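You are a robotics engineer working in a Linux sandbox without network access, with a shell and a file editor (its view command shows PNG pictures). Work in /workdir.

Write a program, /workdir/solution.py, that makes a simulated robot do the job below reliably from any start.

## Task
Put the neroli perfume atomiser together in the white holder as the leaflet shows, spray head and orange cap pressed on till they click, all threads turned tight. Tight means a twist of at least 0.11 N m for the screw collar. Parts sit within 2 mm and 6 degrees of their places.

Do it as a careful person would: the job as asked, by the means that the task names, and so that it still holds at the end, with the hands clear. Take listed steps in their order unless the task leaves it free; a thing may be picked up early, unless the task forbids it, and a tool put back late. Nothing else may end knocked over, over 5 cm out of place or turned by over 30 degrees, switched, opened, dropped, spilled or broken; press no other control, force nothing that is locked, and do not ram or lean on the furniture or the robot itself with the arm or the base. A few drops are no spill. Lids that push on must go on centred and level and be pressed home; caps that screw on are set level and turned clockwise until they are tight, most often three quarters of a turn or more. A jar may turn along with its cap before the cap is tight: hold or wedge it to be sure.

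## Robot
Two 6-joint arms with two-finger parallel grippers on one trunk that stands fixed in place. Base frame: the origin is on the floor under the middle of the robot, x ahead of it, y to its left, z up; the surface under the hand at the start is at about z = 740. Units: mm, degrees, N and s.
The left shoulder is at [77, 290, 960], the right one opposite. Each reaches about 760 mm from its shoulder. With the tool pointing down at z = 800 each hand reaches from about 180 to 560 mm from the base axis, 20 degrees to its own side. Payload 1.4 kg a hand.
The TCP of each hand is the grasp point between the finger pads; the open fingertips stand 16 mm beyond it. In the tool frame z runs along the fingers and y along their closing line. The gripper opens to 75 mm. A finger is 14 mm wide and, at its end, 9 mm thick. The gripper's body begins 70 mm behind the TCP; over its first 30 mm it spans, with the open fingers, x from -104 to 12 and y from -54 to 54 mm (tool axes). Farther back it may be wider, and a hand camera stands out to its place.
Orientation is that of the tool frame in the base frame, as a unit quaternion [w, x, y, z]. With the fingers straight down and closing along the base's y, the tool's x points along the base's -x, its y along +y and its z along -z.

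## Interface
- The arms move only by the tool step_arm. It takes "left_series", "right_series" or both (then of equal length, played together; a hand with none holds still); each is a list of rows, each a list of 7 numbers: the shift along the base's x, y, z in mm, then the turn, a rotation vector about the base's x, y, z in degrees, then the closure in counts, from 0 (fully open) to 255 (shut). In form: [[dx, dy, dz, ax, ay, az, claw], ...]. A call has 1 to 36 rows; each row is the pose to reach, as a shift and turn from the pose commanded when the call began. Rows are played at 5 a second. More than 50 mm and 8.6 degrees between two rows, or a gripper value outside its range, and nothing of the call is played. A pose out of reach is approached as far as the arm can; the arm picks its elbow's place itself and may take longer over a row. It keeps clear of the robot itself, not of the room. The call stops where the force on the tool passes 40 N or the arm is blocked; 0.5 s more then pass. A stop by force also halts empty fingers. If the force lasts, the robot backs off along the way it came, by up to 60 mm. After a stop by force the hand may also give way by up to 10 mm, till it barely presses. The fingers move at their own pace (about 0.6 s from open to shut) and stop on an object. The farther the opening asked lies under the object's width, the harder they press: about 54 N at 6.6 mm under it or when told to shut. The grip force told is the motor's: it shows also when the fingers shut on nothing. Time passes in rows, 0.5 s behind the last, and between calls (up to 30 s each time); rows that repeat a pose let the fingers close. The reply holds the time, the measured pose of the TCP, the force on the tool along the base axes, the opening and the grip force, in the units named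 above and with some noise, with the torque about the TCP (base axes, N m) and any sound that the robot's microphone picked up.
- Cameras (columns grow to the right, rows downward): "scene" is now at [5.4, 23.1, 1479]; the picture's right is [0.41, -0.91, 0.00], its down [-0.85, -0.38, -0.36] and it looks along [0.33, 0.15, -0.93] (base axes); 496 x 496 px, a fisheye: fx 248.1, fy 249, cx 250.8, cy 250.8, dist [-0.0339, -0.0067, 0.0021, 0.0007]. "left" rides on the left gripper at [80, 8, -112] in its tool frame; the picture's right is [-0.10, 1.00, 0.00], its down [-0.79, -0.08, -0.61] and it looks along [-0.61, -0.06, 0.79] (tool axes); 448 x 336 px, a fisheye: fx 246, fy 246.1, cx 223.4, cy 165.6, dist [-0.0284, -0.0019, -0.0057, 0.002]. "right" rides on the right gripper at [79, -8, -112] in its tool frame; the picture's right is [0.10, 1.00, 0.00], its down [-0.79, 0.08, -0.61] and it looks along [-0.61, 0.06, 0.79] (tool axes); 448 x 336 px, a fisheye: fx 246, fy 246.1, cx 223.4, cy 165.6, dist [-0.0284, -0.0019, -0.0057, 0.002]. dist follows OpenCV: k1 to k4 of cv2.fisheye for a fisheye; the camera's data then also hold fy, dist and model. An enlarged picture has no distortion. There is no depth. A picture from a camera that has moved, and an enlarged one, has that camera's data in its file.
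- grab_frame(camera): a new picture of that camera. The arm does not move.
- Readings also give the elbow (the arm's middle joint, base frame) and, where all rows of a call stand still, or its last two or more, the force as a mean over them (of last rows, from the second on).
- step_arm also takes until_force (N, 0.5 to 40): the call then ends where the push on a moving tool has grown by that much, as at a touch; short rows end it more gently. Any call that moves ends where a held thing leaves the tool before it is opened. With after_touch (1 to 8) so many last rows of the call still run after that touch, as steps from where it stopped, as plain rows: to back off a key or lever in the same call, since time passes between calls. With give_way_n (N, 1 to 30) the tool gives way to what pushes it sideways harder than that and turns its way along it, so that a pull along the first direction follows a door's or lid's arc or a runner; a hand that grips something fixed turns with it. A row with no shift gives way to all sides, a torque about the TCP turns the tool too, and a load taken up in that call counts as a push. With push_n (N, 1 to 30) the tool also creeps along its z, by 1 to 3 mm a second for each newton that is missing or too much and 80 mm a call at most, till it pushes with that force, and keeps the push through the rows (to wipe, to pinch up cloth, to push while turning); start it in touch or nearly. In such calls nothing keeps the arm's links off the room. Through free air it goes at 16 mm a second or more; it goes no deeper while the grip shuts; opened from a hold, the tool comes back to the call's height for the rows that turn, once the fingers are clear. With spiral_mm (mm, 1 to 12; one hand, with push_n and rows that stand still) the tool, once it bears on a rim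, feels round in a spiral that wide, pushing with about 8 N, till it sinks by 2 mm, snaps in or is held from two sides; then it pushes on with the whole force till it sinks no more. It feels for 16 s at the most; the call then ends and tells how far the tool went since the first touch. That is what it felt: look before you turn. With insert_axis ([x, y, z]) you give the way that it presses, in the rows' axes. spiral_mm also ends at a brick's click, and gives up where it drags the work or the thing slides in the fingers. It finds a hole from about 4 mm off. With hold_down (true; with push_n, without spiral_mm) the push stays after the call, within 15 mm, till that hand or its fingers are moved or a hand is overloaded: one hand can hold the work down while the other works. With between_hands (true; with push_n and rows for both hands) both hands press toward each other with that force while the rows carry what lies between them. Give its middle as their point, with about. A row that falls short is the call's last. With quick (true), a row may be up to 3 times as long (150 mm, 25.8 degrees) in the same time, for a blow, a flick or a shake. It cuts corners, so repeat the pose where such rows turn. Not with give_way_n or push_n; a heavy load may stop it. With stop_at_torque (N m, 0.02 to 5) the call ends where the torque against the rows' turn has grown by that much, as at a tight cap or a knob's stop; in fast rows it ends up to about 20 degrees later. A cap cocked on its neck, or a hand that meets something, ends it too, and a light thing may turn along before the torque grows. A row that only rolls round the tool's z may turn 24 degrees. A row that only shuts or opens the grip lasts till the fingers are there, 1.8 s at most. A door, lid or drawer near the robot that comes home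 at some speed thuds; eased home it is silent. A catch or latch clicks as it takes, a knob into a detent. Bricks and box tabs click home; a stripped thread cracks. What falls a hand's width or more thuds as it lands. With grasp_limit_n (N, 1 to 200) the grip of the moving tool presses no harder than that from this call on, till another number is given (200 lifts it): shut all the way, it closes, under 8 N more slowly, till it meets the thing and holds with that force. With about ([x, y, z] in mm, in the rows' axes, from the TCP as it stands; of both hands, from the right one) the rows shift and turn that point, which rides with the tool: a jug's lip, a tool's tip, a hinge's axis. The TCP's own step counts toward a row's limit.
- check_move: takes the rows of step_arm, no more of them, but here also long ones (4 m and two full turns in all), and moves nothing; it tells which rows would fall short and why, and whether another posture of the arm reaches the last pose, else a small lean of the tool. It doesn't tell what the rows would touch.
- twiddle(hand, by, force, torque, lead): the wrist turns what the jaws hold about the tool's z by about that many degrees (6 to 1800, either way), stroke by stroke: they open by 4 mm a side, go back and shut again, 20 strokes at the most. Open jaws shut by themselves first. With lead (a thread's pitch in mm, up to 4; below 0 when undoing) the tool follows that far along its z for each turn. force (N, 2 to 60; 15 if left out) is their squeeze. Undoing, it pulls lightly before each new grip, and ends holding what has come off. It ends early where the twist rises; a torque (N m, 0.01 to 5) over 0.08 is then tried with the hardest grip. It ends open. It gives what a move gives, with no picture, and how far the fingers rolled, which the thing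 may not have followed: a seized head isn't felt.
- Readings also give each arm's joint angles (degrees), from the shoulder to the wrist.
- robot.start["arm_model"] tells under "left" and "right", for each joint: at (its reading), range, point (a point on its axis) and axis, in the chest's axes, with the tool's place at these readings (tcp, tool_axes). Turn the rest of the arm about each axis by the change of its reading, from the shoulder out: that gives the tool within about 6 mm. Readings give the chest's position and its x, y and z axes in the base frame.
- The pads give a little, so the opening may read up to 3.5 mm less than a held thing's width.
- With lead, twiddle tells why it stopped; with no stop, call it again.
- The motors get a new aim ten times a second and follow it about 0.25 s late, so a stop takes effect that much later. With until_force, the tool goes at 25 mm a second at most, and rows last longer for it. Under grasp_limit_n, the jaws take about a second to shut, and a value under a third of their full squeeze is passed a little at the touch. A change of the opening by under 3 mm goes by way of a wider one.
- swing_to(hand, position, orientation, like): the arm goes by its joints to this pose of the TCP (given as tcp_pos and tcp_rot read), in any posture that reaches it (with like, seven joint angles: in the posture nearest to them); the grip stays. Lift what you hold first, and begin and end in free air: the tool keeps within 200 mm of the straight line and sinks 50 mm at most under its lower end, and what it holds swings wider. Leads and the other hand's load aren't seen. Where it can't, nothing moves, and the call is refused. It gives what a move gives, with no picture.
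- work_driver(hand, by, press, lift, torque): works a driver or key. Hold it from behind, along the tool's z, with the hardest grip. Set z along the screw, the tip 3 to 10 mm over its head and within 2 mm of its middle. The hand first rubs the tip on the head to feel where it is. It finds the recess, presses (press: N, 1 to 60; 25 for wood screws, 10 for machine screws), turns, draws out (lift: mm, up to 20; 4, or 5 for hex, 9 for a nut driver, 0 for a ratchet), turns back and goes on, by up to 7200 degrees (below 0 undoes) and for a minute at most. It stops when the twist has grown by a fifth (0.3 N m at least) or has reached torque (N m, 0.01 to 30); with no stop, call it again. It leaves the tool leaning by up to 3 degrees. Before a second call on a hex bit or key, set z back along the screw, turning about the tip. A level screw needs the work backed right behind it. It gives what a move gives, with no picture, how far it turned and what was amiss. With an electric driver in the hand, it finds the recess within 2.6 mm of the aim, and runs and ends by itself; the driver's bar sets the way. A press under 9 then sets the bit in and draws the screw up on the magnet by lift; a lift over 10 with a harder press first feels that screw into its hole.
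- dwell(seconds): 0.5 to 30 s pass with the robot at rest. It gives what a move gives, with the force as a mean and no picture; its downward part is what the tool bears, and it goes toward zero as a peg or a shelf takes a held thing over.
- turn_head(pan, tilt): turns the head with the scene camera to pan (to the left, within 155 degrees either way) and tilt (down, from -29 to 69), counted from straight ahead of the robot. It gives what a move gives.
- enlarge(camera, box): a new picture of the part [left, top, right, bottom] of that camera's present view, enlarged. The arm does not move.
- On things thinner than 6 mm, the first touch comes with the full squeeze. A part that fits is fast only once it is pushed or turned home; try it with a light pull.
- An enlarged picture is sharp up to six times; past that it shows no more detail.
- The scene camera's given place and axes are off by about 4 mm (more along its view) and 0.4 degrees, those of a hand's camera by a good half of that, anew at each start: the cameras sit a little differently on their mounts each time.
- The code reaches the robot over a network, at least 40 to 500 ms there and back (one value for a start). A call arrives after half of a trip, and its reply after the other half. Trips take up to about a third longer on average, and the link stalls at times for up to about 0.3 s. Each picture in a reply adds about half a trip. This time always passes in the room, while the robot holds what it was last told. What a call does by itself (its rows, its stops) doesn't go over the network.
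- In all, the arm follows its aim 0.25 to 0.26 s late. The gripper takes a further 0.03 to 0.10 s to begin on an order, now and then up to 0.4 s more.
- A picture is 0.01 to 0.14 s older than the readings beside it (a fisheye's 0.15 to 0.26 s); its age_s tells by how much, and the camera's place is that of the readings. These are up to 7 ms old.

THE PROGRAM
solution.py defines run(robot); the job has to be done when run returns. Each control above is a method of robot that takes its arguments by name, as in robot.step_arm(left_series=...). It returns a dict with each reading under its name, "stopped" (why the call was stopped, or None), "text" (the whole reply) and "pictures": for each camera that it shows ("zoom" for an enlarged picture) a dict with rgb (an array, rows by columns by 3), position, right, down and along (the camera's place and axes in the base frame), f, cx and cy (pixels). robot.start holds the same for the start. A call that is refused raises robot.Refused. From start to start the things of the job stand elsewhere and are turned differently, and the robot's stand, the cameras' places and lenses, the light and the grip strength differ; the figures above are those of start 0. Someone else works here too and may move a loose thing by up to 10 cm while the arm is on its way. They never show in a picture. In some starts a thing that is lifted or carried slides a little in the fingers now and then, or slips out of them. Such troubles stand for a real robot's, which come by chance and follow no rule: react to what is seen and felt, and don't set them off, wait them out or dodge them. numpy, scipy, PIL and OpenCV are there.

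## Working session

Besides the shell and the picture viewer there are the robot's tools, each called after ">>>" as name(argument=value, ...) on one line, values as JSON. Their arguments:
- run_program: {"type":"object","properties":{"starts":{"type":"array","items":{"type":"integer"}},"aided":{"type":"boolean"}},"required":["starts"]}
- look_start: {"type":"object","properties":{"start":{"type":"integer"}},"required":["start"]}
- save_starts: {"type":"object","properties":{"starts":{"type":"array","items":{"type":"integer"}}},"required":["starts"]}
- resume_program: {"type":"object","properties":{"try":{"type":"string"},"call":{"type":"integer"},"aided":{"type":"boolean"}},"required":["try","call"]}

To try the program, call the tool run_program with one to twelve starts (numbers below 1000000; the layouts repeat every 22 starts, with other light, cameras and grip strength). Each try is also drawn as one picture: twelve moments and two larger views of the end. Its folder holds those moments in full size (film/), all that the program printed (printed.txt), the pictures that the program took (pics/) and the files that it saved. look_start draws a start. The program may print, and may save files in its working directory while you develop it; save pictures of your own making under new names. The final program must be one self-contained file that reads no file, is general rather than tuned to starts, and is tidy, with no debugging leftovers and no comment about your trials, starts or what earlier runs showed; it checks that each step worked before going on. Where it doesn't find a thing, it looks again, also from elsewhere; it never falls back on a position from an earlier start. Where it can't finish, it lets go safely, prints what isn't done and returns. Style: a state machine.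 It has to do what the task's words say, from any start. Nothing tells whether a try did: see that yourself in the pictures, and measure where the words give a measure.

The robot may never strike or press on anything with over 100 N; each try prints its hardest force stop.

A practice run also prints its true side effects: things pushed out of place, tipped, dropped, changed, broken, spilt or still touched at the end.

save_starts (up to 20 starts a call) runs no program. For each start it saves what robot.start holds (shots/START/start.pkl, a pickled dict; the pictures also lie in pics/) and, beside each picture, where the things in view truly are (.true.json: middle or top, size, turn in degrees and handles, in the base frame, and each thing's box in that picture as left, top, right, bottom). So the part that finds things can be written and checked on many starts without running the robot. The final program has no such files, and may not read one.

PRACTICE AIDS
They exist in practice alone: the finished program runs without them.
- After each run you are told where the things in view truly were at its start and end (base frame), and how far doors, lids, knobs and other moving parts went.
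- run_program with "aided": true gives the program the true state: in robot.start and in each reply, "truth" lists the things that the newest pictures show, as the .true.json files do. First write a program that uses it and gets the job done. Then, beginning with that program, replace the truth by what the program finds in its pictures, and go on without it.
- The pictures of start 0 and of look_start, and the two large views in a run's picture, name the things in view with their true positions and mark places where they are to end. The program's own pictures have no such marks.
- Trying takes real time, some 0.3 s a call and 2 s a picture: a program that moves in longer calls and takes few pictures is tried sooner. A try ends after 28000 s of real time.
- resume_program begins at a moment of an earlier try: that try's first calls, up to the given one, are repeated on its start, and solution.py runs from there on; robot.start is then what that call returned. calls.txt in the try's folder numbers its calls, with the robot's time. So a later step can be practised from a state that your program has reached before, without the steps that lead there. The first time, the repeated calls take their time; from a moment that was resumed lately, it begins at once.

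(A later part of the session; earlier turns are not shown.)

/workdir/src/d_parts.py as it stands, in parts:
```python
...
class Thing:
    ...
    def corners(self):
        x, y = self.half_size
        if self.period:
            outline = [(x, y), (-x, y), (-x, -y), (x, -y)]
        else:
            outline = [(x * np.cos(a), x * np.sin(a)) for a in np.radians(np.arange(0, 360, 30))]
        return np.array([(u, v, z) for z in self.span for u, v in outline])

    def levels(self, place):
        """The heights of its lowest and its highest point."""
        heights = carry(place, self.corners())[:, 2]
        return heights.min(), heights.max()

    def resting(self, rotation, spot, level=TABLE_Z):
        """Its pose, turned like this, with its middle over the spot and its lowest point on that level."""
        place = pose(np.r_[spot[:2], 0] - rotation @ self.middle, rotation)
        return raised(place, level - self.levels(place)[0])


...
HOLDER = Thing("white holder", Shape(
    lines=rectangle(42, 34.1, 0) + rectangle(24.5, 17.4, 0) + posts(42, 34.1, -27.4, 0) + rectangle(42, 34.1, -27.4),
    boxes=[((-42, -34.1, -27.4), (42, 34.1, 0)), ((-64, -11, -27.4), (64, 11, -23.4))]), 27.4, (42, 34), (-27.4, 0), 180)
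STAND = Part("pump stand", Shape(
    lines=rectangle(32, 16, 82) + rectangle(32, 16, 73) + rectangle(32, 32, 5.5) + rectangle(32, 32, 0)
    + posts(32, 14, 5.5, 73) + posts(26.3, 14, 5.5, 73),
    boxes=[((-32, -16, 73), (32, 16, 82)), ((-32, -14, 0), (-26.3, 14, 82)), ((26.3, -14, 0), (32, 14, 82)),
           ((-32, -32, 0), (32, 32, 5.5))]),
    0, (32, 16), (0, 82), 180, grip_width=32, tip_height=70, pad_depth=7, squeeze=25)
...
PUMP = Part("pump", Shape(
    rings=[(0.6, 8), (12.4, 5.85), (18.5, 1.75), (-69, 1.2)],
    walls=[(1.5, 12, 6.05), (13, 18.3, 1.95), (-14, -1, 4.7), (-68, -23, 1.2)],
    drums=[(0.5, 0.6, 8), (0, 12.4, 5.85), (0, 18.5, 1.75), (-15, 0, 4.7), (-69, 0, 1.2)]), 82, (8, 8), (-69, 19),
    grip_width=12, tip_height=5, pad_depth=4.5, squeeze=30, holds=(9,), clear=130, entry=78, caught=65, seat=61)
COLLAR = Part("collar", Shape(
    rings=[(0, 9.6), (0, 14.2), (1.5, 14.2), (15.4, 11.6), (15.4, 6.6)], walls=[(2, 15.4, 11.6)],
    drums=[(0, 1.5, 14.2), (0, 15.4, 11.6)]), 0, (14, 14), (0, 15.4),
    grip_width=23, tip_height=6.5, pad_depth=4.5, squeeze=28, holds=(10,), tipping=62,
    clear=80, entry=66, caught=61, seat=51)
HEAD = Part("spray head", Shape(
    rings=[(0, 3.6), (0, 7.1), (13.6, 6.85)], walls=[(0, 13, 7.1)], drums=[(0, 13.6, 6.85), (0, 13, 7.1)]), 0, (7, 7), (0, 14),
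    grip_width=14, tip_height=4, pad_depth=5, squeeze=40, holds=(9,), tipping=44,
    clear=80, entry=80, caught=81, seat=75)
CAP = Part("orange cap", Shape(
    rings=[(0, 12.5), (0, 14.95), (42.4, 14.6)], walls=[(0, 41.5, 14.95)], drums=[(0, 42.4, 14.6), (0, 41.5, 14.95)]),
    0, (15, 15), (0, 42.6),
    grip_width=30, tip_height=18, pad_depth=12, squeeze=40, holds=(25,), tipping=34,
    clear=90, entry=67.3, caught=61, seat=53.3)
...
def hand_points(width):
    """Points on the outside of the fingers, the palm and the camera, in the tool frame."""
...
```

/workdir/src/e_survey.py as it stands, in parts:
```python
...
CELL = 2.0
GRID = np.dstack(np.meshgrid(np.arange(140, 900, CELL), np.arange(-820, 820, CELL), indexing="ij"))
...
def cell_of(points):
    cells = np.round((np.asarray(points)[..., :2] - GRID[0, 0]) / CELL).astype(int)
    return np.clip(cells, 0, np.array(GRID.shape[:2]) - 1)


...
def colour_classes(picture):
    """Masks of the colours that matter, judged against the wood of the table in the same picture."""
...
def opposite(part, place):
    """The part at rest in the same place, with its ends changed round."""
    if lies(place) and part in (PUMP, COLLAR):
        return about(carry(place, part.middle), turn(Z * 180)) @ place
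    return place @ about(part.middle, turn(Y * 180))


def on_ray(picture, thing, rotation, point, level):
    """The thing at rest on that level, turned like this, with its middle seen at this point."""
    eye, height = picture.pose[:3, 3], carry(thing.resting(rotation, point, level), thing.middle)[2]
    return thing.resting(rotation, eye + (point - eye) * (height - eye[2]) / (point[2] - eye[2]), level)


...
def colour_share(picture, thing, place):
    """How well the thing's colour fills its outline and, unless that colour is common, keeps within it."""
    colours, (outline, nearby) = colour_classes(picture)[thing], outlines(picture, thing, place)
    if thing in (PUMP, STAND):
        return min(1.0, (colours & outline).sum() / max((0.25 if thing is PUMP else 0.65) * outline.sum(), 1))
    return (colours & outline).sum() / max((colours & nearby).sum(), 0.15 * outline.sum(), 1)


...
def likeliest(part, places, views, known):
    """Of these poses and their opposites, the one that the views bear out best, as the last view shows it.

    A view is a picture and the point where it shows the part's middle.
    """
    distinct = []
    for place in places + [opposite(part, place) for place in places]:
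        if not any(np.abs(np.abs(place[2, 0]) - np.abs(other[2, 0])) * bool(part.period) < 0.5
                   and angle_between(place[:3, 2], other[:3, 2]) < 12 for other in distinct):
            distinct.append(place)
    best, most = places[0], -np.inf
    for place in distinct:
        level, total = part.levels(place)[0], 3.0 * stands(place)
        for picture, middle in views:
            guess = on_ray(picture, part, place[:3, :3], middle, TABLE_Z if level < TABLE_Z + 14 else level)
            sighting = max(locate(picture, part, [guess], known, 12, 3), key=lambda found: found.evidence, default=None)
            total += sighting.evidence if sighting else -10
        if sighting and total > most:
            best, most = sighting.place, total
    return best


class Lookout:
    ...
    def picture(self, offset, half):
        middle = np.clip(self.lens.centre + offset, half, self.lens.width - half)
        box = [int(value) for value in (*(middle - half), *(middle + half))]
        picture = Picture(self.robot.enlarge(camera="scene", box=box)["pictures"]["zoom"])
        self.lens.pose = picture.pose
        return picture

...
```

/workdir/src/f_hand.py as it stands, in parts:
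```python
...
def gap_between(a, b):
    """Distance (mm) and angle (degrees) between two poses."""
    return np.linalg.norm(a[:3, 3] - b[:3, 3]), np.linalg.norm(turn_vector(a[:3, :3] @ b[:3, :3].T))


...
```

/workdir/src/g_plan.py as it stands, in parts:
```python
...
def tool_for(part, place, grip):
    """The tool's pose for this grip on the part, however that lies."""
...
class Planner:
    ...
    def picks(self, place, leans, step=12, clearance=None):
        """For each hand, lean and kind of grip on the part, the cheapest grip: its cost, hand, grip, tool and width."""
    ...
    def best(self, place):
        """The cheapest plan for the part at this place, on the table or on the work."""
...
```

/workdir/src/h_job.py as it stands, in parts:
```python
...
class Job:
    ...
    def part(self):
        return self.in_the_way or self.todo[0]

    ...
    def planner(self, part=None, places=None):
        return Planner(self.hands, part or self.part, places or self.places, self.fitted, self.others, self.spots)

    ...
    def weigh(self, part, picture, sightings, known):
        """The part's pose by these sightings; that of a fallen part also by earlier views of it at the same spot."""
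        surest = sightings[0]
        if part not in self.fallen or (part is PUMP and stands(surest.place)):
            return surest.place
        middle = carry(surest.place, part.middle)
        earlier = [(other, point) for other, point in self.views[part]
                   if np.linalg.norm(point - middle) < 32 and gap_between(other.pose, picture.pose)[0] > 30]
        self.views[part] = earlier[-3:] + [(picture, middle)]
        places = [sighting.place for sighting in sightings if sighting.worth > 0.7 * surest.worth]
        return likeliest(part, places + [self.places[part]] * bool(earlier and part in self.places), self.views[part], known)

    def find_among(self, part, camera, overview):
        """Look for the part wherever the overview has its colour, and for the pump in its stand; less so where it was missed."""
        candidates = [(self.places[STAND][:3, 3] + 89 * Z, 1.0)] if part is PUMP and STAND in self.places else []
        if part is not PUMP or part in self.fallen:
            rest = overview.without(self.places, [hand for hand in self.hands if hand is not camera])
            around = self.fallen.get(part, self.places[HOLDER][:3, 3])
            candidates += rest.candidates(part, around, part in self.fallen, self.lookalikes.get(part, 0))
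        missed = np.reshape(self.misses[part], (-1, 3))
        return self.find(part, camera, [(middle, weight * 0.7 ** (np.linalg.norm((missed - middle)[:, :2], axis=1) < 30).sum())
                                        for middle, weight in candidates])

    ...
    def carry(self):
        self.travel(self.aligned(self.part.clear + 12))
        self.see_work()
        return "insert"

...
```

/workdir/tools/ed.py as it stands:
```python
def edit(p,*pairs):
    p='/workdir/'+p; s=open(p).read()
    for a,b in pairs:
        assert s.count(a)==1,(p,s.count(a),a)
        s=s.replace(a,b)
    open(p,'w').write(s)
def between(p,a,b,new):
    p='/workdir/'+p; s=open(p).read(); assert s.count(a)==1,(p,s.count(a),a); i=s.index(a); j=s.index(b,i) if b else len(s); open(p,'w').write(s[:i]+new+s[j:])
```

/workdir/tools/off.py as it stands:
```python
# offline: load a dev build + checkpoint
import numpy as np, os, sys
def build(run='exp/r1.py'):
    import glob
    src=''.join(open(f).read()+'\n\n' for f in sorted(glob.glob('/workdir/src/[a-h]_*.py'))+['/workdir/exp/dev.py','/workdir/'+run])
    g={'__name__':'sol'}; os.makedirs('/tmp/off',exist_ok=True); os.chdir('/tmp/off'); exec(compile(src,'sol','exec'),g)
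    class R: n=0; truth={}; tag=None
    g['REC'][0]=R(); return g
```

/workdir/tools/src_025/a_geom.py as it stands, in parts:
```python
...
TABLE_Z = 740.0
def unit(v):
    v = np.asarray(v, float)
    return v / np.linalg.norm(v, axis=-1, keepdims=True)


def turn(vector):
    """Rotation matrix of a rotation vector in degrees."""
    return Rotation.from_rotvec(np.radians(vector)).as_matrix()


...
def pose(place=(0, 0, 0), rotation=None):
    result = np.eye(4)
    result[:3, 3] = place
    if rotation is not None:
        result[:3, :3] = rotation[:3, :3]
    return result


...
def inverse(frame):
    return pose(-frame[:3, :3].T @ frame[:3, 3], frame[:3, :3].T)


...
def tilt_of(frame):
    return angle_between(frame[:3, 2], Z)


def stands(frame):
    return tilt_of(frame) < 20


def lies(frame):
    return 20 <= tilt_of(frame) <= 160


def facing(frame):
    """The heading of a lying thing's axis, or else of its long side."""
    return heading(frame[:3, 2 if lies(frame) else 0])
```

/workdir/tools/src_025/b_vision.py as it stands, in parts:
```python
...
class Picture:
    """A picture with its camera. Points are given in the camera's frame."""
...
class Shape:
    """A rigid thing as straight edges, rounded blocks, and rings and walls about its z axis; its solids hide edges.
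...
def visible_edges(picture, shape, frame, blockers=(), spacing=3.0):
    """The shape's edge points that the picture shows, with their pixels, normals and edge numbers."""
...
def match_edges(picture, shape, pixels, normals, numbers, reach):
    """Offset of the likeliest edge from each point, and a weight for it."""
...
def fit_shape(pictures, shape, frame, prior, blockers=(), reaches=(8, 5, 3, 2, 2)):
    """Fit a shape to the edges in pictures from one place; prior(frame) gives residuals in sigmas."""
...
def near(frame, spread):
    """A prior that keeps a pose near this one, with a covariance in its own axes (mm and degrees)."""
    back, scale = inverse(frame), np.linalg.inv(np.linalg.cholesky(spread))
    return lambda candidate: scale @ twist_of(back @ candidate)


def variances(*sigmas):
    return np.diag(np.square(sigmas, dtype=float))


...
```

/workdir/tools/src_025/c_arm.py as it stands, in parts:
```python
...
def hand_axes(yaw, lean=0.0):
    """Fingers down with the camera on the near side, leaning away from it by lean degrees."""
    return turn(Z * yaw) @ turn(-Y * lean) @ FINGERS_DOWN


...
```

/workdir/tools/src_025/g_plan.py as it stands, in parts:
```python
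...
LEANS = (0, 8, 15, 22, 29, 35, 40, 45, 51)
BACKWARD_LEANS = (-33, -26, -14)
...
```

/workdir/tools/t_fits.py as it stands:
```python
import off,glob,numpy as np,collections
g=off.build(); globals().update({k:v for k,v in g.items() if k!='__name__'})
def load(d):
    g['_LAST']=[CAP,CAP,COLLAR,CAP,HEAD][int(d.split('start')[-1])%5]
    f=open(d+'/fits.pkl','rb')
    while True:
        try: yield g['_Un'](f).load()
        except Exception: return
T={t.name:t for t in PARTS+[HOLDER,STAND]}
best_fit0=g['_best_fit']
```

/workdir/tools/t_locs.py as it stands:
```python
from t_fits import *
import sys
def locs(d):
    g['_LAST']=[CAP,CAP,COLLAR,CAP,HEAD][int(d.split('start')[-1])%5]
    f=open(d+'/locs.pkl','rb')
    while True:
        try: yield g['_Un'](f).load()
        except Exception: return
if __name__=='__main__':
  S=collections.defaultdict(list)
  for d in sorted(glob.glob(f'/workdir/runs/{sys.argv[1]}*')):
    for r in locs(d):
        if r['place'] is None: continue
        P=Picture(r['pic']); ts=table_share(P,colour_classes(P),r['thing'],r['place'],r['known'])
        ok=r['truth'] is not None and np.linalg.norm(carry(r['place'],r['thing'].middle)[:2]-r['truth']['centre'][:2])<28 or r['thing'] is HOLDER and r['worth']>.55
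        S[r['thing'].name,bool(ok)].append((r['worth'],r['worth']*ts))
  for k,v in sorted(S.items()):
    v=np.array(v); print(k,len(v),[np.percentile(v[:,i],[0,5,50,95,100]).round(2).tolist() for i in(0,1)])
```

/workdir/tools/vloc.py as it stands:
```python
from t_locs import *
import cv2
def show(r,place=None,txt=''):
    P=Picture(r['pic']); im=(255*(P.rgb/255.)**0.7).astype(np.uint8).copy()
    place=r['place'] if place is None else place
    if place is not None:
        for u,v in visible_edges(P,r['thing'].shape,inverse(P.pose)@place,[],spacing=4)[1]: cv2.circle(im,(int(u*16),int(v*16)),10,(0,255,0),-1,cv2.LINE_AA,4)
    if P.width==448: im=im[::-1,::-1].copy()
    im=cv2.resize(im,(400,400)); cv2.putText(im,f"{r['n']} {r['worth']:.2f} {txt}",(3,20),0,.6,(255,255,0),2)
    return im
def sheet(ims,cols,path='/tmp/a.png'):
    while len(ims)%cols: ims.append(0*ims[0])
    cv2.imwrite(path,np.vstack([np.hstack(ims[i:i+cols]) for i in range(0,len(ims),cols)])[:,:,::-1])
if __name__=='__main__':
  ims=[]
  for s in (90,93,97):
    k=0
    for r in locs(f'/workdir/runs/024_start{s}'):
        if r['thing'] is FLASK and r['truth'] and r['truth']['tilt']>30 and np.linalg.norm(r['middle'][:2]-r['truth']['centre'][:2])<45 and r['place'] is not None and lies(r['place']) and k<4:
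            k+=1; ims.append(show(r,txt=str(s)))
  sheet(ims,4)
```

```bash
cd /workdir; tools/py - <<'E'
from ed import *
between('src/h_job.py','        middle = carry(surest.place, part.middle)\n','    def find_among(','''        earlier = [(other, place) for other, place in self.views[part] if gap_between(other.pose, picture.pose)[0] > 30
                   and np.linalg.norm(carry(place - surest.place, part.middle)) < 32][-3:]
        places = [sighting.place for sighting in sightings if sighting.worth > 0.7 * surest.worth]
        place = likeliest(part, places + [place for _, place in earlier], earlier + [(picture, surest.place)], known)
        self.views[part] = earlier + [(picture, place)]
        return place

''')
edit('src/e_survey.py',("A view is a picture and the point where it shows the part's middle.","A view is a picture and a pose that tells where it shows the part."),
('''        for picture, middle in views:
            guess = on_ray(picture, part, place[:3, :3], middle, TABLE_Z if level < TABLE_Z + 14 else level)''','''        for picture, seen in views:
            guess = on_ray(picture, part, place[:3, :3], carry(seen, part.middle), level)'''),
('''    best, most = places[0], -np.inf
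    for place in distinct:
        level, total = part.levels(place)[0], 3.0 * stands(place)''','''    best, most = places[0], -np.inf
    for place in distinct:
        level, total = known[HOLDER][2, 3] if part.levels(place)[0] > TABLE_Z + 14 else TABLE_Z, 3.0 * stands(place)'''))
E
(tools/py tools/t_views.py /tmp/a.png 025 101 104 105 106 > /tmp/o1.txt 2>&1 &  tools/py tools/t_views.py /tmp/b.png 025 107 110 113 103 > /tmp/o2.txt 2>&1; wait); cat /tmp/o1.txt /tmp/o2.txt | tr -s ' ' | sed 's/\. / /g;s/\.\]/]/' | paste - - | column -t -s$'\t'
```

```text
bash: column: command not found
```

```bash
cd /workdir; cat /tmp/o1.txt /tmp/o2.txt | tr -s ' ' | sed 's/\. / /g;s/\.\]/]/' | grep -v " / 0 [0-9]*s $" 
```

```text
101 66 flask S 0.70 1 [-4 4 1] 0 91 / 90 2s 
101 69 flask H 0.81 2 [-2 3 0] 0 91 / 90 3s 
101 108 flask S 0.69 1 [-4 4 1] 91 91 / 90 2s 
101 122 flask H 0.85 2 [-5 9 0] 92 90 / 90 3s 
101 163 flask 496 MISS 0.13 90
101 175 flask H 0.64 1 [-8 7 1] 149 89 / 90 10s 
101 219 flask S 0.63 1 [-4 5 0] 132 90 / 90 5s 
101 572 y head S 0.96 1 [-4 3 0] 180 180 / 180 1s 
101 575 y head H 0.93 2 [-6 6 0] -180 180 / 180 1s 
101 615 y head S 0.98 1 [-5 3 0] -180 180 / 180 1s 
101 623 y head H 0.95 2 [-4 3 0] -180 180 / 180 1s 
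101 625 y head H 0.95 2 [-5 2 0] -180 180 / 180 1s 
101 661 y head S 0.92 1 [-5 3 0] 180 180 / 180 1s 
101 669 y head H 0.97 2 [-6 4 0] 180 180 / 180 2s 
104 70 flask S 0.69 1 [ 4 -2 1] 69 91 / 90 2s 
104 80 flask H 0.81 2 [ 3 -2 0] 70 90 / 90 3s 
104 110 flask S 0.75 1 [ 1 -4 0] -149 90 / 90 2s 
104 118 flask H 0.88 2 [ 2 -3 0] -149 90 / 90 3s 
104 153 flask S 0.77 1 [ 2 -3 0] -149 90 / 90 2s 
104 161 flask H 0.89 2 [ 3 -0 0] -149 90 / 90 3s 
104 248 flask S 0.45 1 [ 7 -9 -5] 49 74 / 68 5s 
104 259 flask H 0.46 2 [ 2 -6 -5] 49 76 / 68 8s 
104 262 flask H 0.45 3 [ -0 -12 -5] 49 75 / 68 10s 
104 265 flask H 0.51 4 [10 -5 -7] 48 102 / 68 9s BAD
104 303 flask S 0.69 1 [ 1 -2 2] 126 92 / 90 2s 
105 71 flask S 0.66 1 [-6 -4 1] -57 91 / 90 2s 
105 75 flask H 0.82 2 [-4 -6 1] -58 92 / 90 3s 
105 115 flask S 0.73 1 [-3 -2 1] 98 90 / 90 2s 
105 128 flask H 0.93 2 [-7 12 1] 98 89 / 90 3s 
105 135 flask H 0.95 3 [-5 -7 1] 99 91 / 90 3s 
105 141 flask H 0.91 3 [-7 5 1] 97 89 / 90 3s 
105 182 flask S 0.49 1 [-5 -3 1] -13 180 / 180 4s 
105 193 flask H 0.51 2 [ -8 -13 1] -13 180 / 180 7s 
105 196 flask H 0.49 2 [-10 -8 1] -13 180 / 180 7s 
105 278 flask S 0.56 1 [-3 -3 1] -132 180 / 180 4s 
105 289 flask H 0.57 2 [-6 -3 1] -132 180 / 180 7s 
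105 483 flask S 0.54 1 [-4 -3 1] -139 180 / 180 4s 
105 495 flask H 0.60 1 [ 39 -63 -21] -51 85 / 180 6s BAD
105 784 pump S 0.87 1 [-10 -5 7] -168 85 / 84 1s 
105 788 pump H 0.82 2 [-11 -5 7] -168 85 / 84 1s 
105 835 pump H 0.77 1 [-13 5 8] 137 84 / 84 1s 
105 860 pump S 0.78 2 [-8 -2 8] 137 83 / 84 1s 
105 865 pump H 0.57 2 [-14 5 8] 137 84 / 84 3s 
106 73 flask S 0.66 1 [ 2 -2 0] -38 90 / 90 1s 
106 77 flask H 0.84 2 [ 3 -3 1] -39 91 / 90 2s 
106 120 flask S 0.78 1 [-1 1 1] -93 92 / 90 1s 
106 134 flask H 0.88 2 [ 3 -8 0] -94 90 / 90 2s 
106 525 y head S 0.79 1 [ 0 -1 0] -121 88 / 90 1s 
106 528 y head H 0.84 2 [ 0 -5 0] -121 91 / 90 1s 
106 731 y head S 0.91 1 [1 2 0] -124 89 / 90 1s 
106 740 y head H 0.87 2 [7 7 0] -124 91 / 90 1s 
106 954 y head S 0.80 1 [0 0 0] -114 88 / 90 1s 
106 963 y head H 0.85 2 [ 4 -1 0] -114 91 / 90 1s 
107 66 flask S 0.65 1 [-8 1 1] -64 91 / 90 2s 
107 70 flask H 0.59 2 [-10 5 1] -64 89 / 90 10s 
107 273 collar S 0.81 1 [-8 3 -0] -180 180 / 180 1s 
107 276 collar H 0.80 2 [-10 4 -0] -180 180 / 180 1s 
107 312 collar S 0.85 1 [-10 2 2] 115 101 / 101 1s 
107 325 collar H 0.92 2 [-12 10 2] 116 100 / 101 1s 
107 368 collar S 0.79 1 [-9 1 2] 129 101 / 101 1s 
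107 377 collar H 0.84 2 [-13 9 2] 129 100 / 101 1s 
107 416 collar S 0.86 1 [-9 1 2] 136 101 / 101 1s 
107 425 collar H 0.88 2 [-14 8 2] 136 100 / 101 2s 
107 465 collar S 0.86 1 [-9 1 3] 134 101 / 101 1s 
107 503 collar 496 MISS 0.0 180
107 510 collar S 0.95 1 [-8 1 -0] 180 180 / 180 1s 
107 513 collar H 0.80 2 [-12 6 -0] -180 180 / 180 1s 
110 69 flask S 0.65 1 [-10 3 2] 59 92 / 90 2s 
110 75 flask H 0.82 2 [-2 11 0] 60 90 / 90 3s 
110 119 flask S 0.71 1 [-6 4 2] -70 92 / 90 2s 
110 133 flask H 0.84 2 [-8 -6 0] -71 90 / 90 3s 
110 609 ge cap S 0.75 1 [-8 6 0] -180 180 / 180 1s 
110 612 ge cap H 0.63 2 [-5 4 0] -180 180 / 180 2s 
110 621 ge cap H 0.69 3 [-3 2 0] 0 0 / 180 1s BAD
110 624 ge cap H 0.63 3 [-4 1 0] 0 0 / 180 2s BAD
113 66 flask S 0.53 1 [ 2 1 -2] 46 89 / 86 4s 
113 72 flask H 0.64 2 [ 3 9 -3] 49 91 / 86 8s 
113 87 flask 496 MISS 0.33 86
113 96 flask 496 MISS 0.34 86
113 103 flask H 0.62 1 [-2 4 -1] 48 88 / 86 8s 
113 107 flask H 0.76 2 [-7 -7 1] 48 96 / 86 3s 
113 120 flask 496 MISS 0.22 86
113 250 flask S 0.39 1 [-0 2 0] 58 91 / 90 5s 
113 259 flask S 0.44 1 [-3 2 1] 56 94 / 90 4s 
113 265 flask H 0.45 2 [-12 -13 -1] 57 92 / 90 7s 
113 282 flask S 0.38 2 [-0 2 0] 58 91 / 90 7s 
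113 334 flask S 0.58 1 [-6 8 11] -68 105 / 90 5s BAD
113 348 flask H 0.68 2 [-4 -0 2] -70 89 / 90 3s 
113 498 pump S 0.82 1 [-5 0 7] -111 85 / 84 1s 
113 502 pump 448 MISS 0.07 84
113 518 pump S 0.82 1 [-5 0 7] -111 85 / 84 1s 
113 521 pump 448 MISS 0.04 84
113 1010 ge cap S 0.81 1 [-1 2 0] 48 89 / 90 1s 
113 1013 ge cap H 0.79 2 [3 0 0] 48 90 / 90 1s 
113 1054 ge cap S 0.92 1 [-1 1 0] 107 91 / 90 1s 
113 1066 ge cap H 0.87 2 [-4 15 1] 109 92 / 90 1s 
103 229 pump 496 MISS 0.0 89
103 230 pump S 0.89 1 [-6 -7 2] -138 87 / 89 1s 
103 233 pump H 0.63 2 [-24 -25 9] -137 78 / 89 4s 
```

View /tmp/a.png

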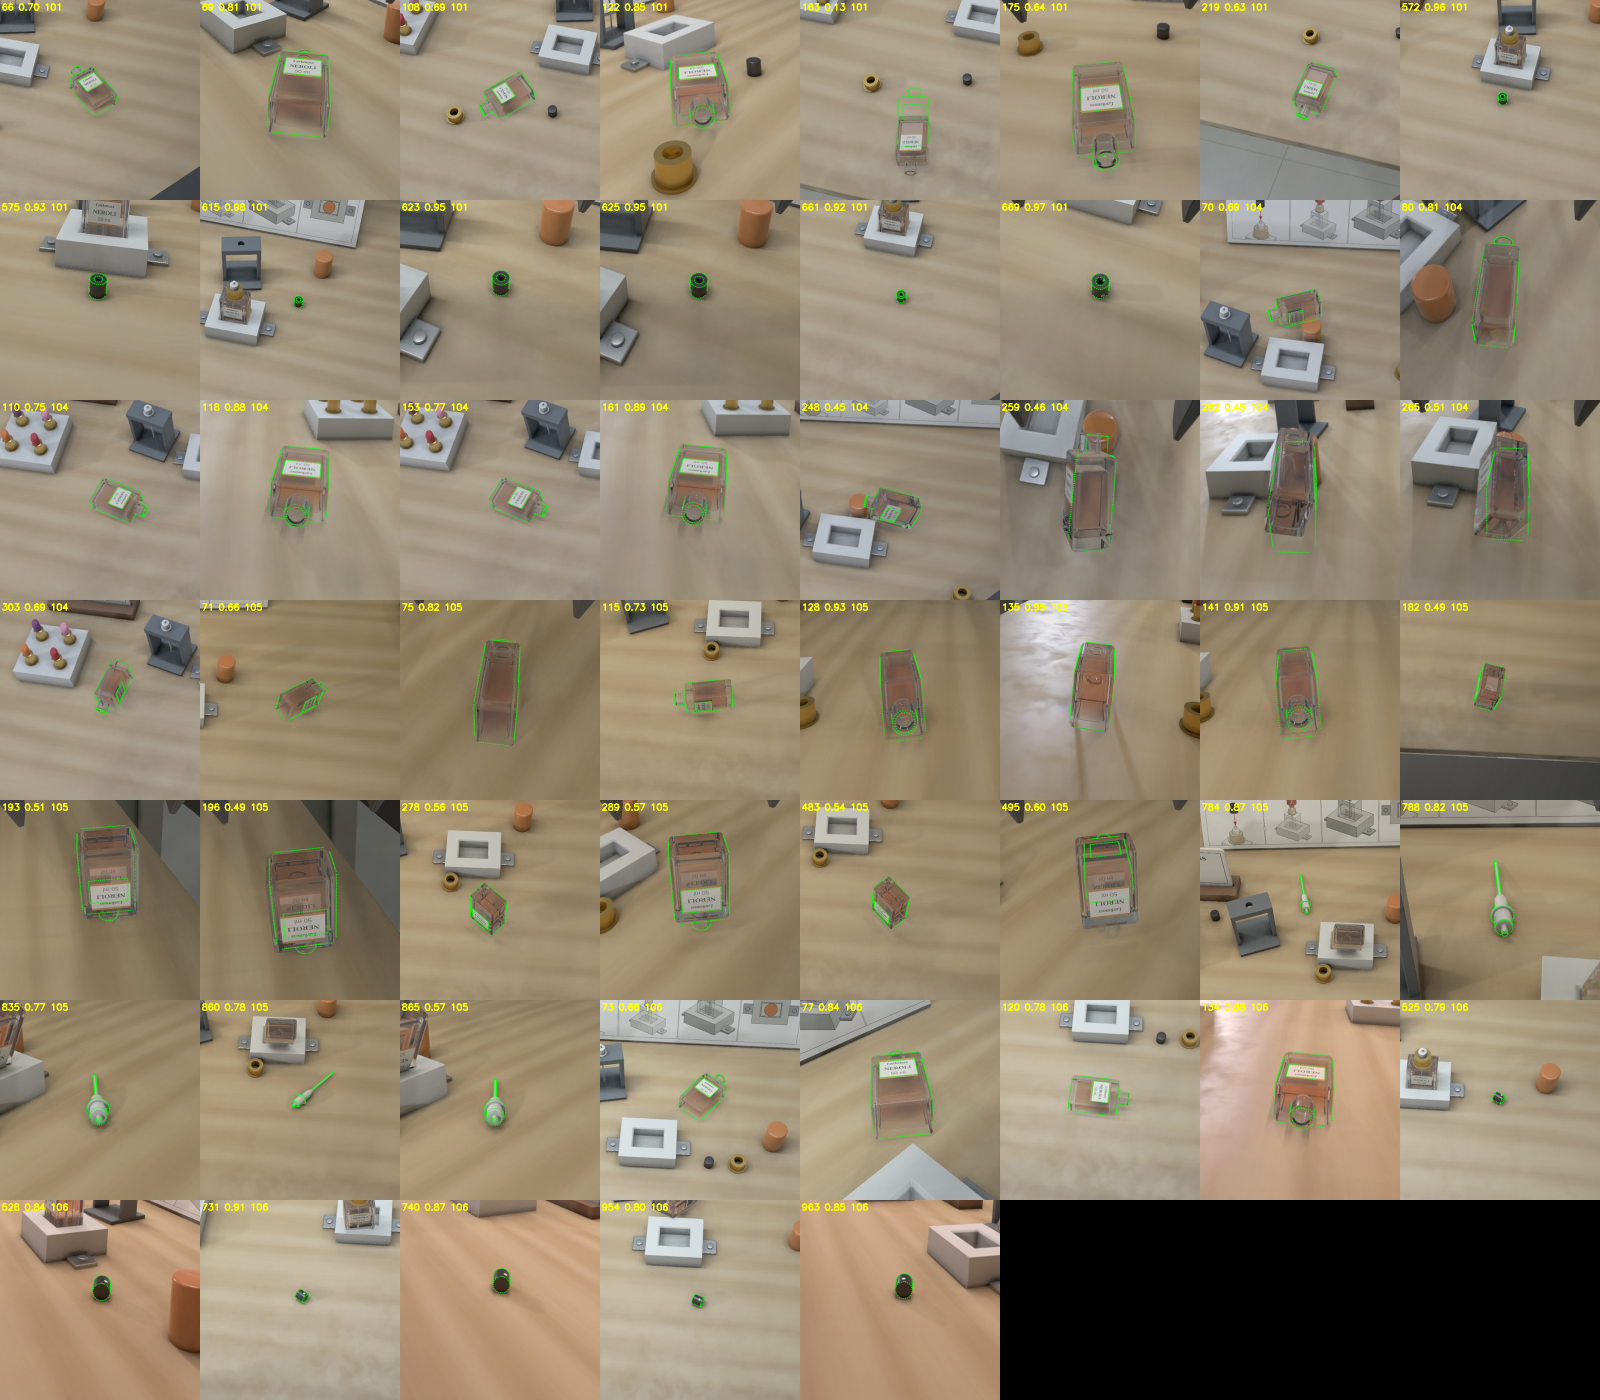

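```bash
cd /workdir; cat > /tmp/t.py <<'E'
from vloc import *
ims=[]
def scan(s,part,ns,radii):
  for r in locs(f'/workdir/runs/025_start{s}'):
    if r['n'] in ns and r['thing'] is part:
        P=Picture(r['pic']); S=g['_locate_part'](P,part,r['middle'],r['known'],True); pl=S[0].place
        if pl[2,2]>0: pl=opposite(part,pl)
        fr=inverse(P.pose)@pl; fr=fit_shape([P],part.shape,fr,near(fr,variances(5,5,5,1,1,1)),(),(3,2,2)).frame
        out=[]
        for rad in radii:
            sh=Shape(rings=[(0,rad)]); pts,pix,nor,num=visible_edges(P,sh,fr); off,w=match_edges(P,sh,pix,nor,num,2); out.append((w*(abs(off)<1)).mean())
        print(r['n'],np.round(np.array(out)*100).astype(int),[(round(tilt_of(x.place)),round(x.worth,2),round(x.evidence)) for x in S[:1]+[y for y in S if abs(tilt_of(y.place)-tilt_of(S[0].place))>30][:1]])
        if part is CAP: ims.append(show(r,P.pose@fr))
rad=np.arange(11.4,15.4,.3); print(rad); scan(110,CAP,(609,612,621,624),rad)
rad=np.arange(2.8,4.6,.2); print(rad); scan(101,HEAD,(572,575,623,669),rad)
rad=np.arange(8.4,11,.3); print(rad); scan(107,COLLAR,(273,276,510,513),rad)
for s,ns in((113,(502,521,498)),(103,(233,))):
  for r in locs(f'/workdir/runs/025_start{s}'):
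    if r['n'] in ns and r['thing'] is PUMP:
        P=Picture(r['pic']); S=g['_locate_part'](P,PUMP,r['middle'],r['known'],True); ims.append(show(r,S[0].place))
sheet(ims,4)
E
tools/py /tmp/t.py
```

```text
[11.4 11.7 12.  12.3 12.6 12.9 13.2 13.5 13.8 14.1 14.4 14.7 15.  15.3]
609 [56 51 61 56 53 41 34  5 15 44 85 85 92 75] [(0, np.float64(0.75), 29), (180, np.float64(0.72), 35)]
612 [39 80 69 25  0 99 99  0  0  0  0 90 94 41] [(0, np.float64(0.63), 30), (180, np.float64(0.57), 29)]
621 [31 27 19 14 30 68 65 43  3  4 12 79 76 77] [(0, np.float64(0.69), 42), (180, np.float64(0.59), 37)]
624 [39 87 68 25  0 99 99  0  0  0  0 94 94 44] [(0, np.float64(0.63), 30), (180, np.float64(0.58), 29)]
[2.8 3.  3.2 3.4 3.6 3.8 4.  4.2 4.4]
572 [49 79 74 81 90 90 86 45 10] [(180, np.float64(0.96), 29), (0, np.float64(0.96), 25)]
575 [ 0 38 85 90 89 85 51  4  0] [(180, np.float64(0.93), 44), (0, np.float64(0.81), 29)]
623 [ 0  6 46 97 97 97 37  0  0] [(180, np.float64(0.95), 47), (89, np.float64(0.86), 30)]
669 [18 18 51 88 98 83 40  0  4] [(180, np.float64(0.97), 50), (0, np.float64(0.77), 27)]
[ 8.4  8.7  9.   9.3  9.6  9.9 10.2 10.5 10.8]
273 [38 62 74 71 72 64 51 15 14] [(180, np.float64(0.81), 43), (0, np.float64(0.54), 14)]
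276 [29 17 14 56 78 90 59 20  2] [(180, np.float64(0.8), 79), (101, np.float64(0.43), -3)]
510 [  3   7  25 100 100  93  84   0   0] [(180, np.float64(0.95), 58), (0, np.float64(0.4), -6)]
513 [25 18  8 44 81 81 62 20  0] [(180, np.float64(0.8), 72), (102, np.float64(0.4), -10)]
```

View /tmp/a.png

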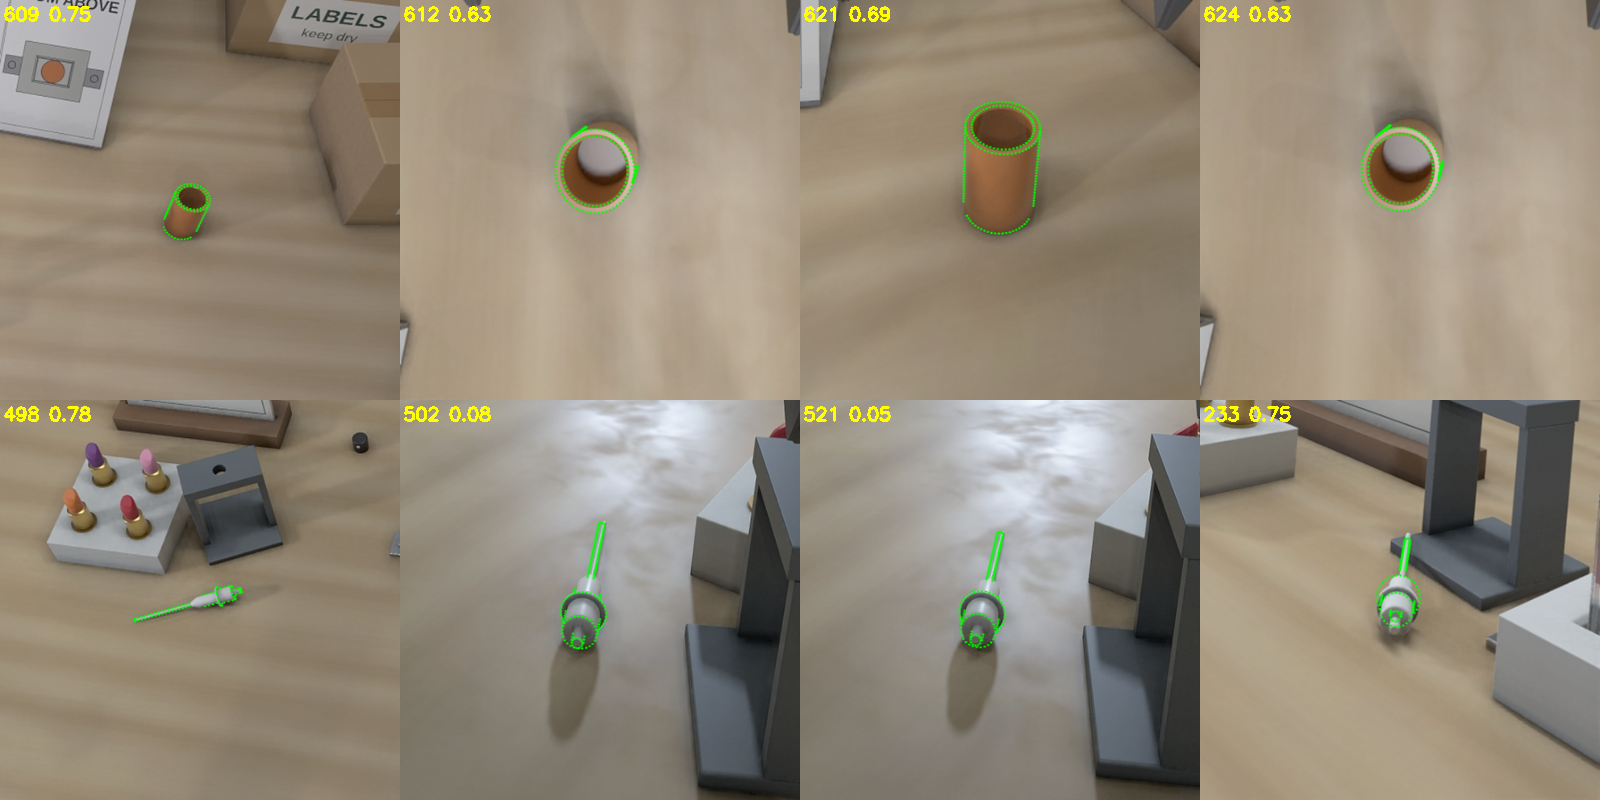

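```bash
cd /workdir; tools/py - <<'E'
from ed import *
edit('src/d_parts.py',('(0, 12.5), (0, 14.95)','(0, 13.05), (0, 14.95)'))
edit('src/e_survey.py',('''    if thing in (PUMP, STAND):
        return min(1.0''','''    if thing is PUMP and lies(place):
        colours = colours | colour_classes(picture)[STAND]
    if thing in (PUMP, STAND):
        return min(1.0'''))
E
cat > tools/t_plan2.py <<'E'
# plans for saved situations: t_plan2.py run:start:n ...
from t_fits import *
import sys,time
for a in sys.argv[1:]:
    run,s,n=a.split(':'); d=f'/workdir/runs/{run}_start{s}'; g['_LAST']=[CAP,CAP,COLLAR,CAP,HEAD][int(s)%5]
    f=min(glob.glob(d+'/ck_*_plan.pk'),key=lambda f:abs(int(f.split('ck_')[1].split('_')[0])-int(n)))
    job=g['restore'](f); part=job.part; place=job.places[part]
    for h in job.hands: h.shunned.clear()
    for step in range(4):
        t0=time.time(); p=job.planner().best(place)
        if p is None: print(a,'none'); break
        held=inverse(tool_for(part,place,p.grip))@place
        print(a,part.name,carry(place,part.middle).round(),'tilt',round(tilt_of(place)),'->',round(p.cost,1),p.hand.side,tuple(p.grip),round(p.yaw),round(p.lean),p.spot,f'{time.time()-t0:.0f}s')
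        if p.spot is None: break
        R=hand_axes(p.yaw,p.lean)@held[:3,:3]; t=tilt_of(pose((0,0,0),R)); aim=min((0,90,180),key=lambda x:abs(x-t))
        if part is COLLAR and aim==90: aim=101
        ax=np.cross(Z,R[:,2]); R=(turn(unit(ax)*(aim-t))@R) if np.linalg.norm(ax)>1e-6 else R
        place=job.places[part]=part.resting(R,p.spot)
E
(tools/py tools/t_plan2.py 025:101:572 025:107:312 025:107:273 025:106:525 025:105:115 > /tmp/o1.txt 2>&1 & tools/py tools/t_plan2.py 025:113:66 025:110:609 025:113:1010 025:104:248 025:101:66 > /tmp/o2.txt 2>&1; wait); cat /tmp/o1.txt /tmp/o2.txt
```

```text
025:101:572 spray head [ 441. -268.  747.] tilt 180 -> 33.9 right (144, 45, False, 0) -50 -24 [ 340. -300.] 12s
025:101:572 spray head [ 340. -300.  747.] tilt 90 -> 15.7 right (180, 51, False, 0) 50 -24 [ 340. -300.] 10s
025:101:572 spray head [ 340. -300.  747.] tilt 0 -> 1.8 right (348, 15, False, 0) 0 15 None 1s
025:107:312 collar [ 302. -261.  756.] tilt 101 -> 17.3 right (0, -33, False, 0) 17 50 [ 460. -180.] 9s
025:107:312 collar [ 460. -180.  748.] tilt 0 -> 1.8 right (144, 15, False, 0) 0 15 None 1s
025:107:273 collar [ 364. -463.  748.] tilt 180 -> 32.8 right (216, 45, False, 0) -66 -34 [ 300. -260.] 13s
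025:107:273 collar [ 300. -260.  755.] tilt 101 -> 17.2 right (0, -33, False, 0) 17 50 [ 460. -180.] 6s
025:107:273 collar [ 460. -180.  748.] tilt 0 -> 1.8 right (144, 15, False, 0) 0 15 None 1s
025:106:525 spray head [458. -92. 747.] tilt 88 -> 18.0 right (180, 45, False, 0) 116 -24 [340. -60.] 9s
025:106:525 spray head [340. -60. 747.] tilt 0 -> 2.2 left (192, 22, False, 0) 324 22 None 1s
025:105:115 flask [382.  61. 763.] tilt 90 -> 17.3 left (180, 51, False, 42) 45 -34 [340. 140.] 13s
025:105:115 flask [340. 140. 780.] tilt 0 -> 3.4 left (90, 29, False, 0) 360 29 None 0s
025:113:66 flask [ 500. -158.  764.] tilt 89 -> 167.1 right (0, 15, False, 42) 89 14 [ 380. -220.] 11s
025:113:66 flask [ 380. -220.  763.] tilt 90 -> 17.9 right (0, -33, False, 42) -68 50 [ 420. -420.] 11s
025:113:66 flask [ 420. -420.  780.] tilt 0 -> 2.7 right (90, 15, False, 0) 315 15 None 0s
025:110:609 orange cap [ 571. -237.  761.] tilt 180 -> 28.2 right (186, 51, False, 0) -43 -24 [ 380. -100.] 12s
025:110:609 orange cap [ 380. -100.  755.] tilt 90 -> 14.8 left (180, 51, False, 0) -109 -34 [300. 140.] 10s
025:110:609 orange cap [300. 140. 761.] tilt 0 -> 2.7 left (36, 22, False, 0) 324 22 None 1s
025:113:1010 orange cap [ 555. -490.  755.] tilt 89 -> 65.0 right (270, 45, False, 0) 18 45 [ 420. -180.] 8s
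025:113:1010 orange cap [ 420. -180.  755.] tilt 90 -> 16.2 left (180, 51, False, 0) 45 -34 [ 340. -100.] 5s
025:113:1010 orange cap [ 340. -100.  761.] tilt 0 -> 1.8 right (168, 15, False, 0) 0 15 None 1s
025:104:248 flask [ 386. -369.  772.] tilt 74 -> 23.1 right (0, -26, True, 24) 73 48 [ 340. -180.] 14s
025:104:248 flask [ 340. -180.  780.] tilt 0 -> 2.9 right (270, 15, False, 0) -45 15 None 0s
025:101:66 flask [ 374. -391.  756.] tilt 91 -> 29.3 right (0, 8, False, 42) 92 9 [ 460. -180.] 9s
025:101:66 flask [ 460. -180.  755.] tilt 90 -> 19.1 left (180, 51, False, 42) 45 -34 [ 340. -100.] 9s
025:101:66 flask [ 340. -100.  780.] tilt 0 -> 2.4 right (90, 15, False, 0) 315 15 None 0s
```

```bash
cd /workdir; cat > /tmp/t.py <<'E'
from t_fits import *
d='/workdir/runs/025_start113'; g['_LAST']=CAP
f=min(glob.glob(d+'/ck_*_plan.pk'),key=lambda f:abs(int(f.split('ck_')[1].split('_')[0])-66))
job=g['restore'](f); part=job.part; place=job.places[part]; pl=job.planner()
ims=[]
for c,h,grip,tool,w in sorted(pl.picks(place,LEANS+BACKWARD_LEANS,6),key=lambda o:o[0])[:3]:
    pts=carry(tool,hand_points(round(w+14))); cells=cell_of(pts); gap=pts[:,2]-pl.on_table.maps[0][cells[:,0],cells[:,1]]
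    print(round(c),h.side,grip,w,(gap<1.5).sum(),pts[gap<1.5].round()[:4].tolist(),gap.min())
    im=cv2.applyColorMap(np.clip((pl.on_table.maps[0]-740)*2.5,0,255).astype(np.uint8),cv2.COLORMAP_JET); im=cv2.resize(im,None,fx=4,fy=4,interpolation=0)
    for p,gp in zip(pts,gap):
        if p[2]<830: cv2.circle(im,tuple(int(v) for v in ((p[:2]-GRID[0,0])/CELL*4+2)[::-1]),2,(255,255,255) if gp<1.5 else (0,0,0),-1)
    for p in carry(place,part.corners()): cv2.circle(im,tuple(int(v) for v in ((p[:2]-GRID[0,0])/CELL*4+2)[::-1]),3,(255,0,255),-1)
    r,c_=cell_of(place[:3,3])*4; ims.append(im[r-220:r+220,c_-220:c_+220][::-1,::-1])
cv2.imwrite('/tmp/a.png',np.hstack(ims)); print(job.places[STAND][:3,3],facing(job.places[STAND]))
E
tools/py /tmp/t.py; tools/py tools/nar.py 025_start113 60 400 | cut -c1-170 | grep -v "^ *loc\|clearing" | head -40
```

```text
140 right Grip(yaw=0, lean=22, shallow=False, hold=42) 30 109 [[531.0, -169.0, 754.0], [528.0, -160.0, 758.0], [534.0, -166.0, 758.0], [528.0, -172.0, 755.0]] -68.11889014687256
140 right Grip(yaw=0, lean=29, shallow=False, hold=42) 30 102 [[532.0, -168.0, 755.0], [524.0, -176.0, 749.0], [528.0, -160.0, 760.0], [534.0, -165.0, 760.0]] -73.03087768759565
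140 right Grip(yaw=0, lean=35, shallow=False, hold=42) 30 97 [[532.0, -167.0, 757.0], [525.0, -175.0, 749.0], [529.0, -160.0, 762.0], [534.0, -165.0, 762.0]] -72.76030125948682
[ 541.6 -175.3  740. ] 74.27155561962495
plan@68 | plan (170.6 'right' G(0 15) 89 13.7 ([380. -220])) tilt 88.7
approach@69 | 72 loc (([497.2 -152.4 765.3]) 48 87) 0.70 ([498 -159 766] 165 86)
   TROUBLE the right hand met something on its way
regain@77 survey@81 | 87 loc (([502.4 -159.5 764.3]) 45 88) 0.31 ([500 -160 766] 165 86)
   96 loc (([502  -159.6 764.2]) 45 88) 0.31 ([500 -160 766] 165 86)
. search@97 | 103 loc (([498.2 -155.1 763.6]) 48 90) 0.58 ([500 -160 766] 165 86)
   104 loc (([689  -241.3 762.7]) 29 89) 0.38 ([500 -160 766] 165 86)
. plan@105 | plan (174.8 'right' G(0 51) -70.6 50 ([380. -420])) tilt 89.6
approach@105 | 107 loc (([502  -156.3 765.5]) 48 94) 0.71 ([500 -160 766] 165 86)
   TROUBLE the right hand was stopped on its way
regain@111 survey@115.. search@129.. search@139 inspect@139 verify@140 | placed flask None
survey@143.. search@156 | 160 loc (([201.3 -760  765.6]) -87 85) 0.36 ([503 -167 767] 165 86)
   161 loc (([710.5 -140  764.3]) 1 88) 0.31 ([503 -167 767] 165 86)
.. search@167... search@177 | 181 loc (([500  -168.1 763.8]) 58 91) 0.57 ([503 -167 767] 165 86)
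.. plan@183 | plan (174.6 'right' G(0 8) 59.5 9 ([300. -260])) tilt 91
approach@183 | 186 loc (([500.7 -160.7 763.1]) 59 88) 0.62 ([503 -167 767] 165 86)
   TROUBLE the right hand met something on its way
regain@191 survey@195.. search@210 inspect@210 verify@212 | placed flask None
survey@215.. search@228 | 233 loc (([498.6 -159.2 763.4]) 59 89) 0.50 ([502 -167 766] 165 87)
   234 loc (([663.1 -211.4 763.5]) 30 88) 0.33 ([502 -167 766] 165 87)
. plan@235 | plan (178.4 'right' G(0 35) -93.4 33.6 ([420. -420])) tilt 88.6
approach@235 | 237 loc (([502.7 -159.5 763.4]) 58 89) 0.59 ([502 -167 766] 165 87)
   TROUBLE the right hand met something on its way
regain@241 survey@245 | 250 loc (([499.8 -161.8 765.5]) 59 87) 0.37 ([502 -164 765] 149 90)
   259 loc (([504.7 -162.6 765.3]) 56 94) 0.40 ([502 -164 765] 149 90)
. plan@260 | plan (180.8 'right' G(0 0 sh) 34.5 4.4 ([300. -260])) tilt 94.4
approach@261 | 265 loc (([499.6 -160.6 766]) 58 96) 0.48 ([502 -164 765] 149 90)
   TROUBLE the right hand met something on its way
regain@271 survey@275 | 282 loc (([505.7 -163.6 762.9]) 54 98) 0.41 ([502 -164 765] 149 90)
plan@290 | plan (185.7 'right' G(0 40) -70.6 48.2 ([380. -420])) tilt 98.2
approach@291 | 294 loc (([498.3 -155.8 763.6]) 60 90) 0.61 ([502 -164 765] 149 90)
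grasp@299 set_down@312 | set down (739.1 794.2) 82
survey@329 | 334 loc (([377  -416.3 762.8]) -71 90) 0.54 ([378 -418 762] -71 90)
plan@343 | plan (24.4 'right' G(0 -26) 39.7 50 ([500. -380])) tilt 90
approach@344 | 348 loc (([373.8 -419.1 762.5]) -70 90) 0.63 ([378 -418 762] -71 90)
grasp@354 set_down@366 | set down (737.8 828.3) 15.2
survey@383 | 389 loc (([491  -386.7 780.5]) 39 0) 0.70 ([492 -388 780] -141 0)
plan@397 | plan (6.2 'right' G(270 35) -45 35 None) tilt 0.00
approach@398 | 400 loc (([493.7 -387.7 780.5]) 39 0) 0.73 ([492 -388 780] -141 0)
```

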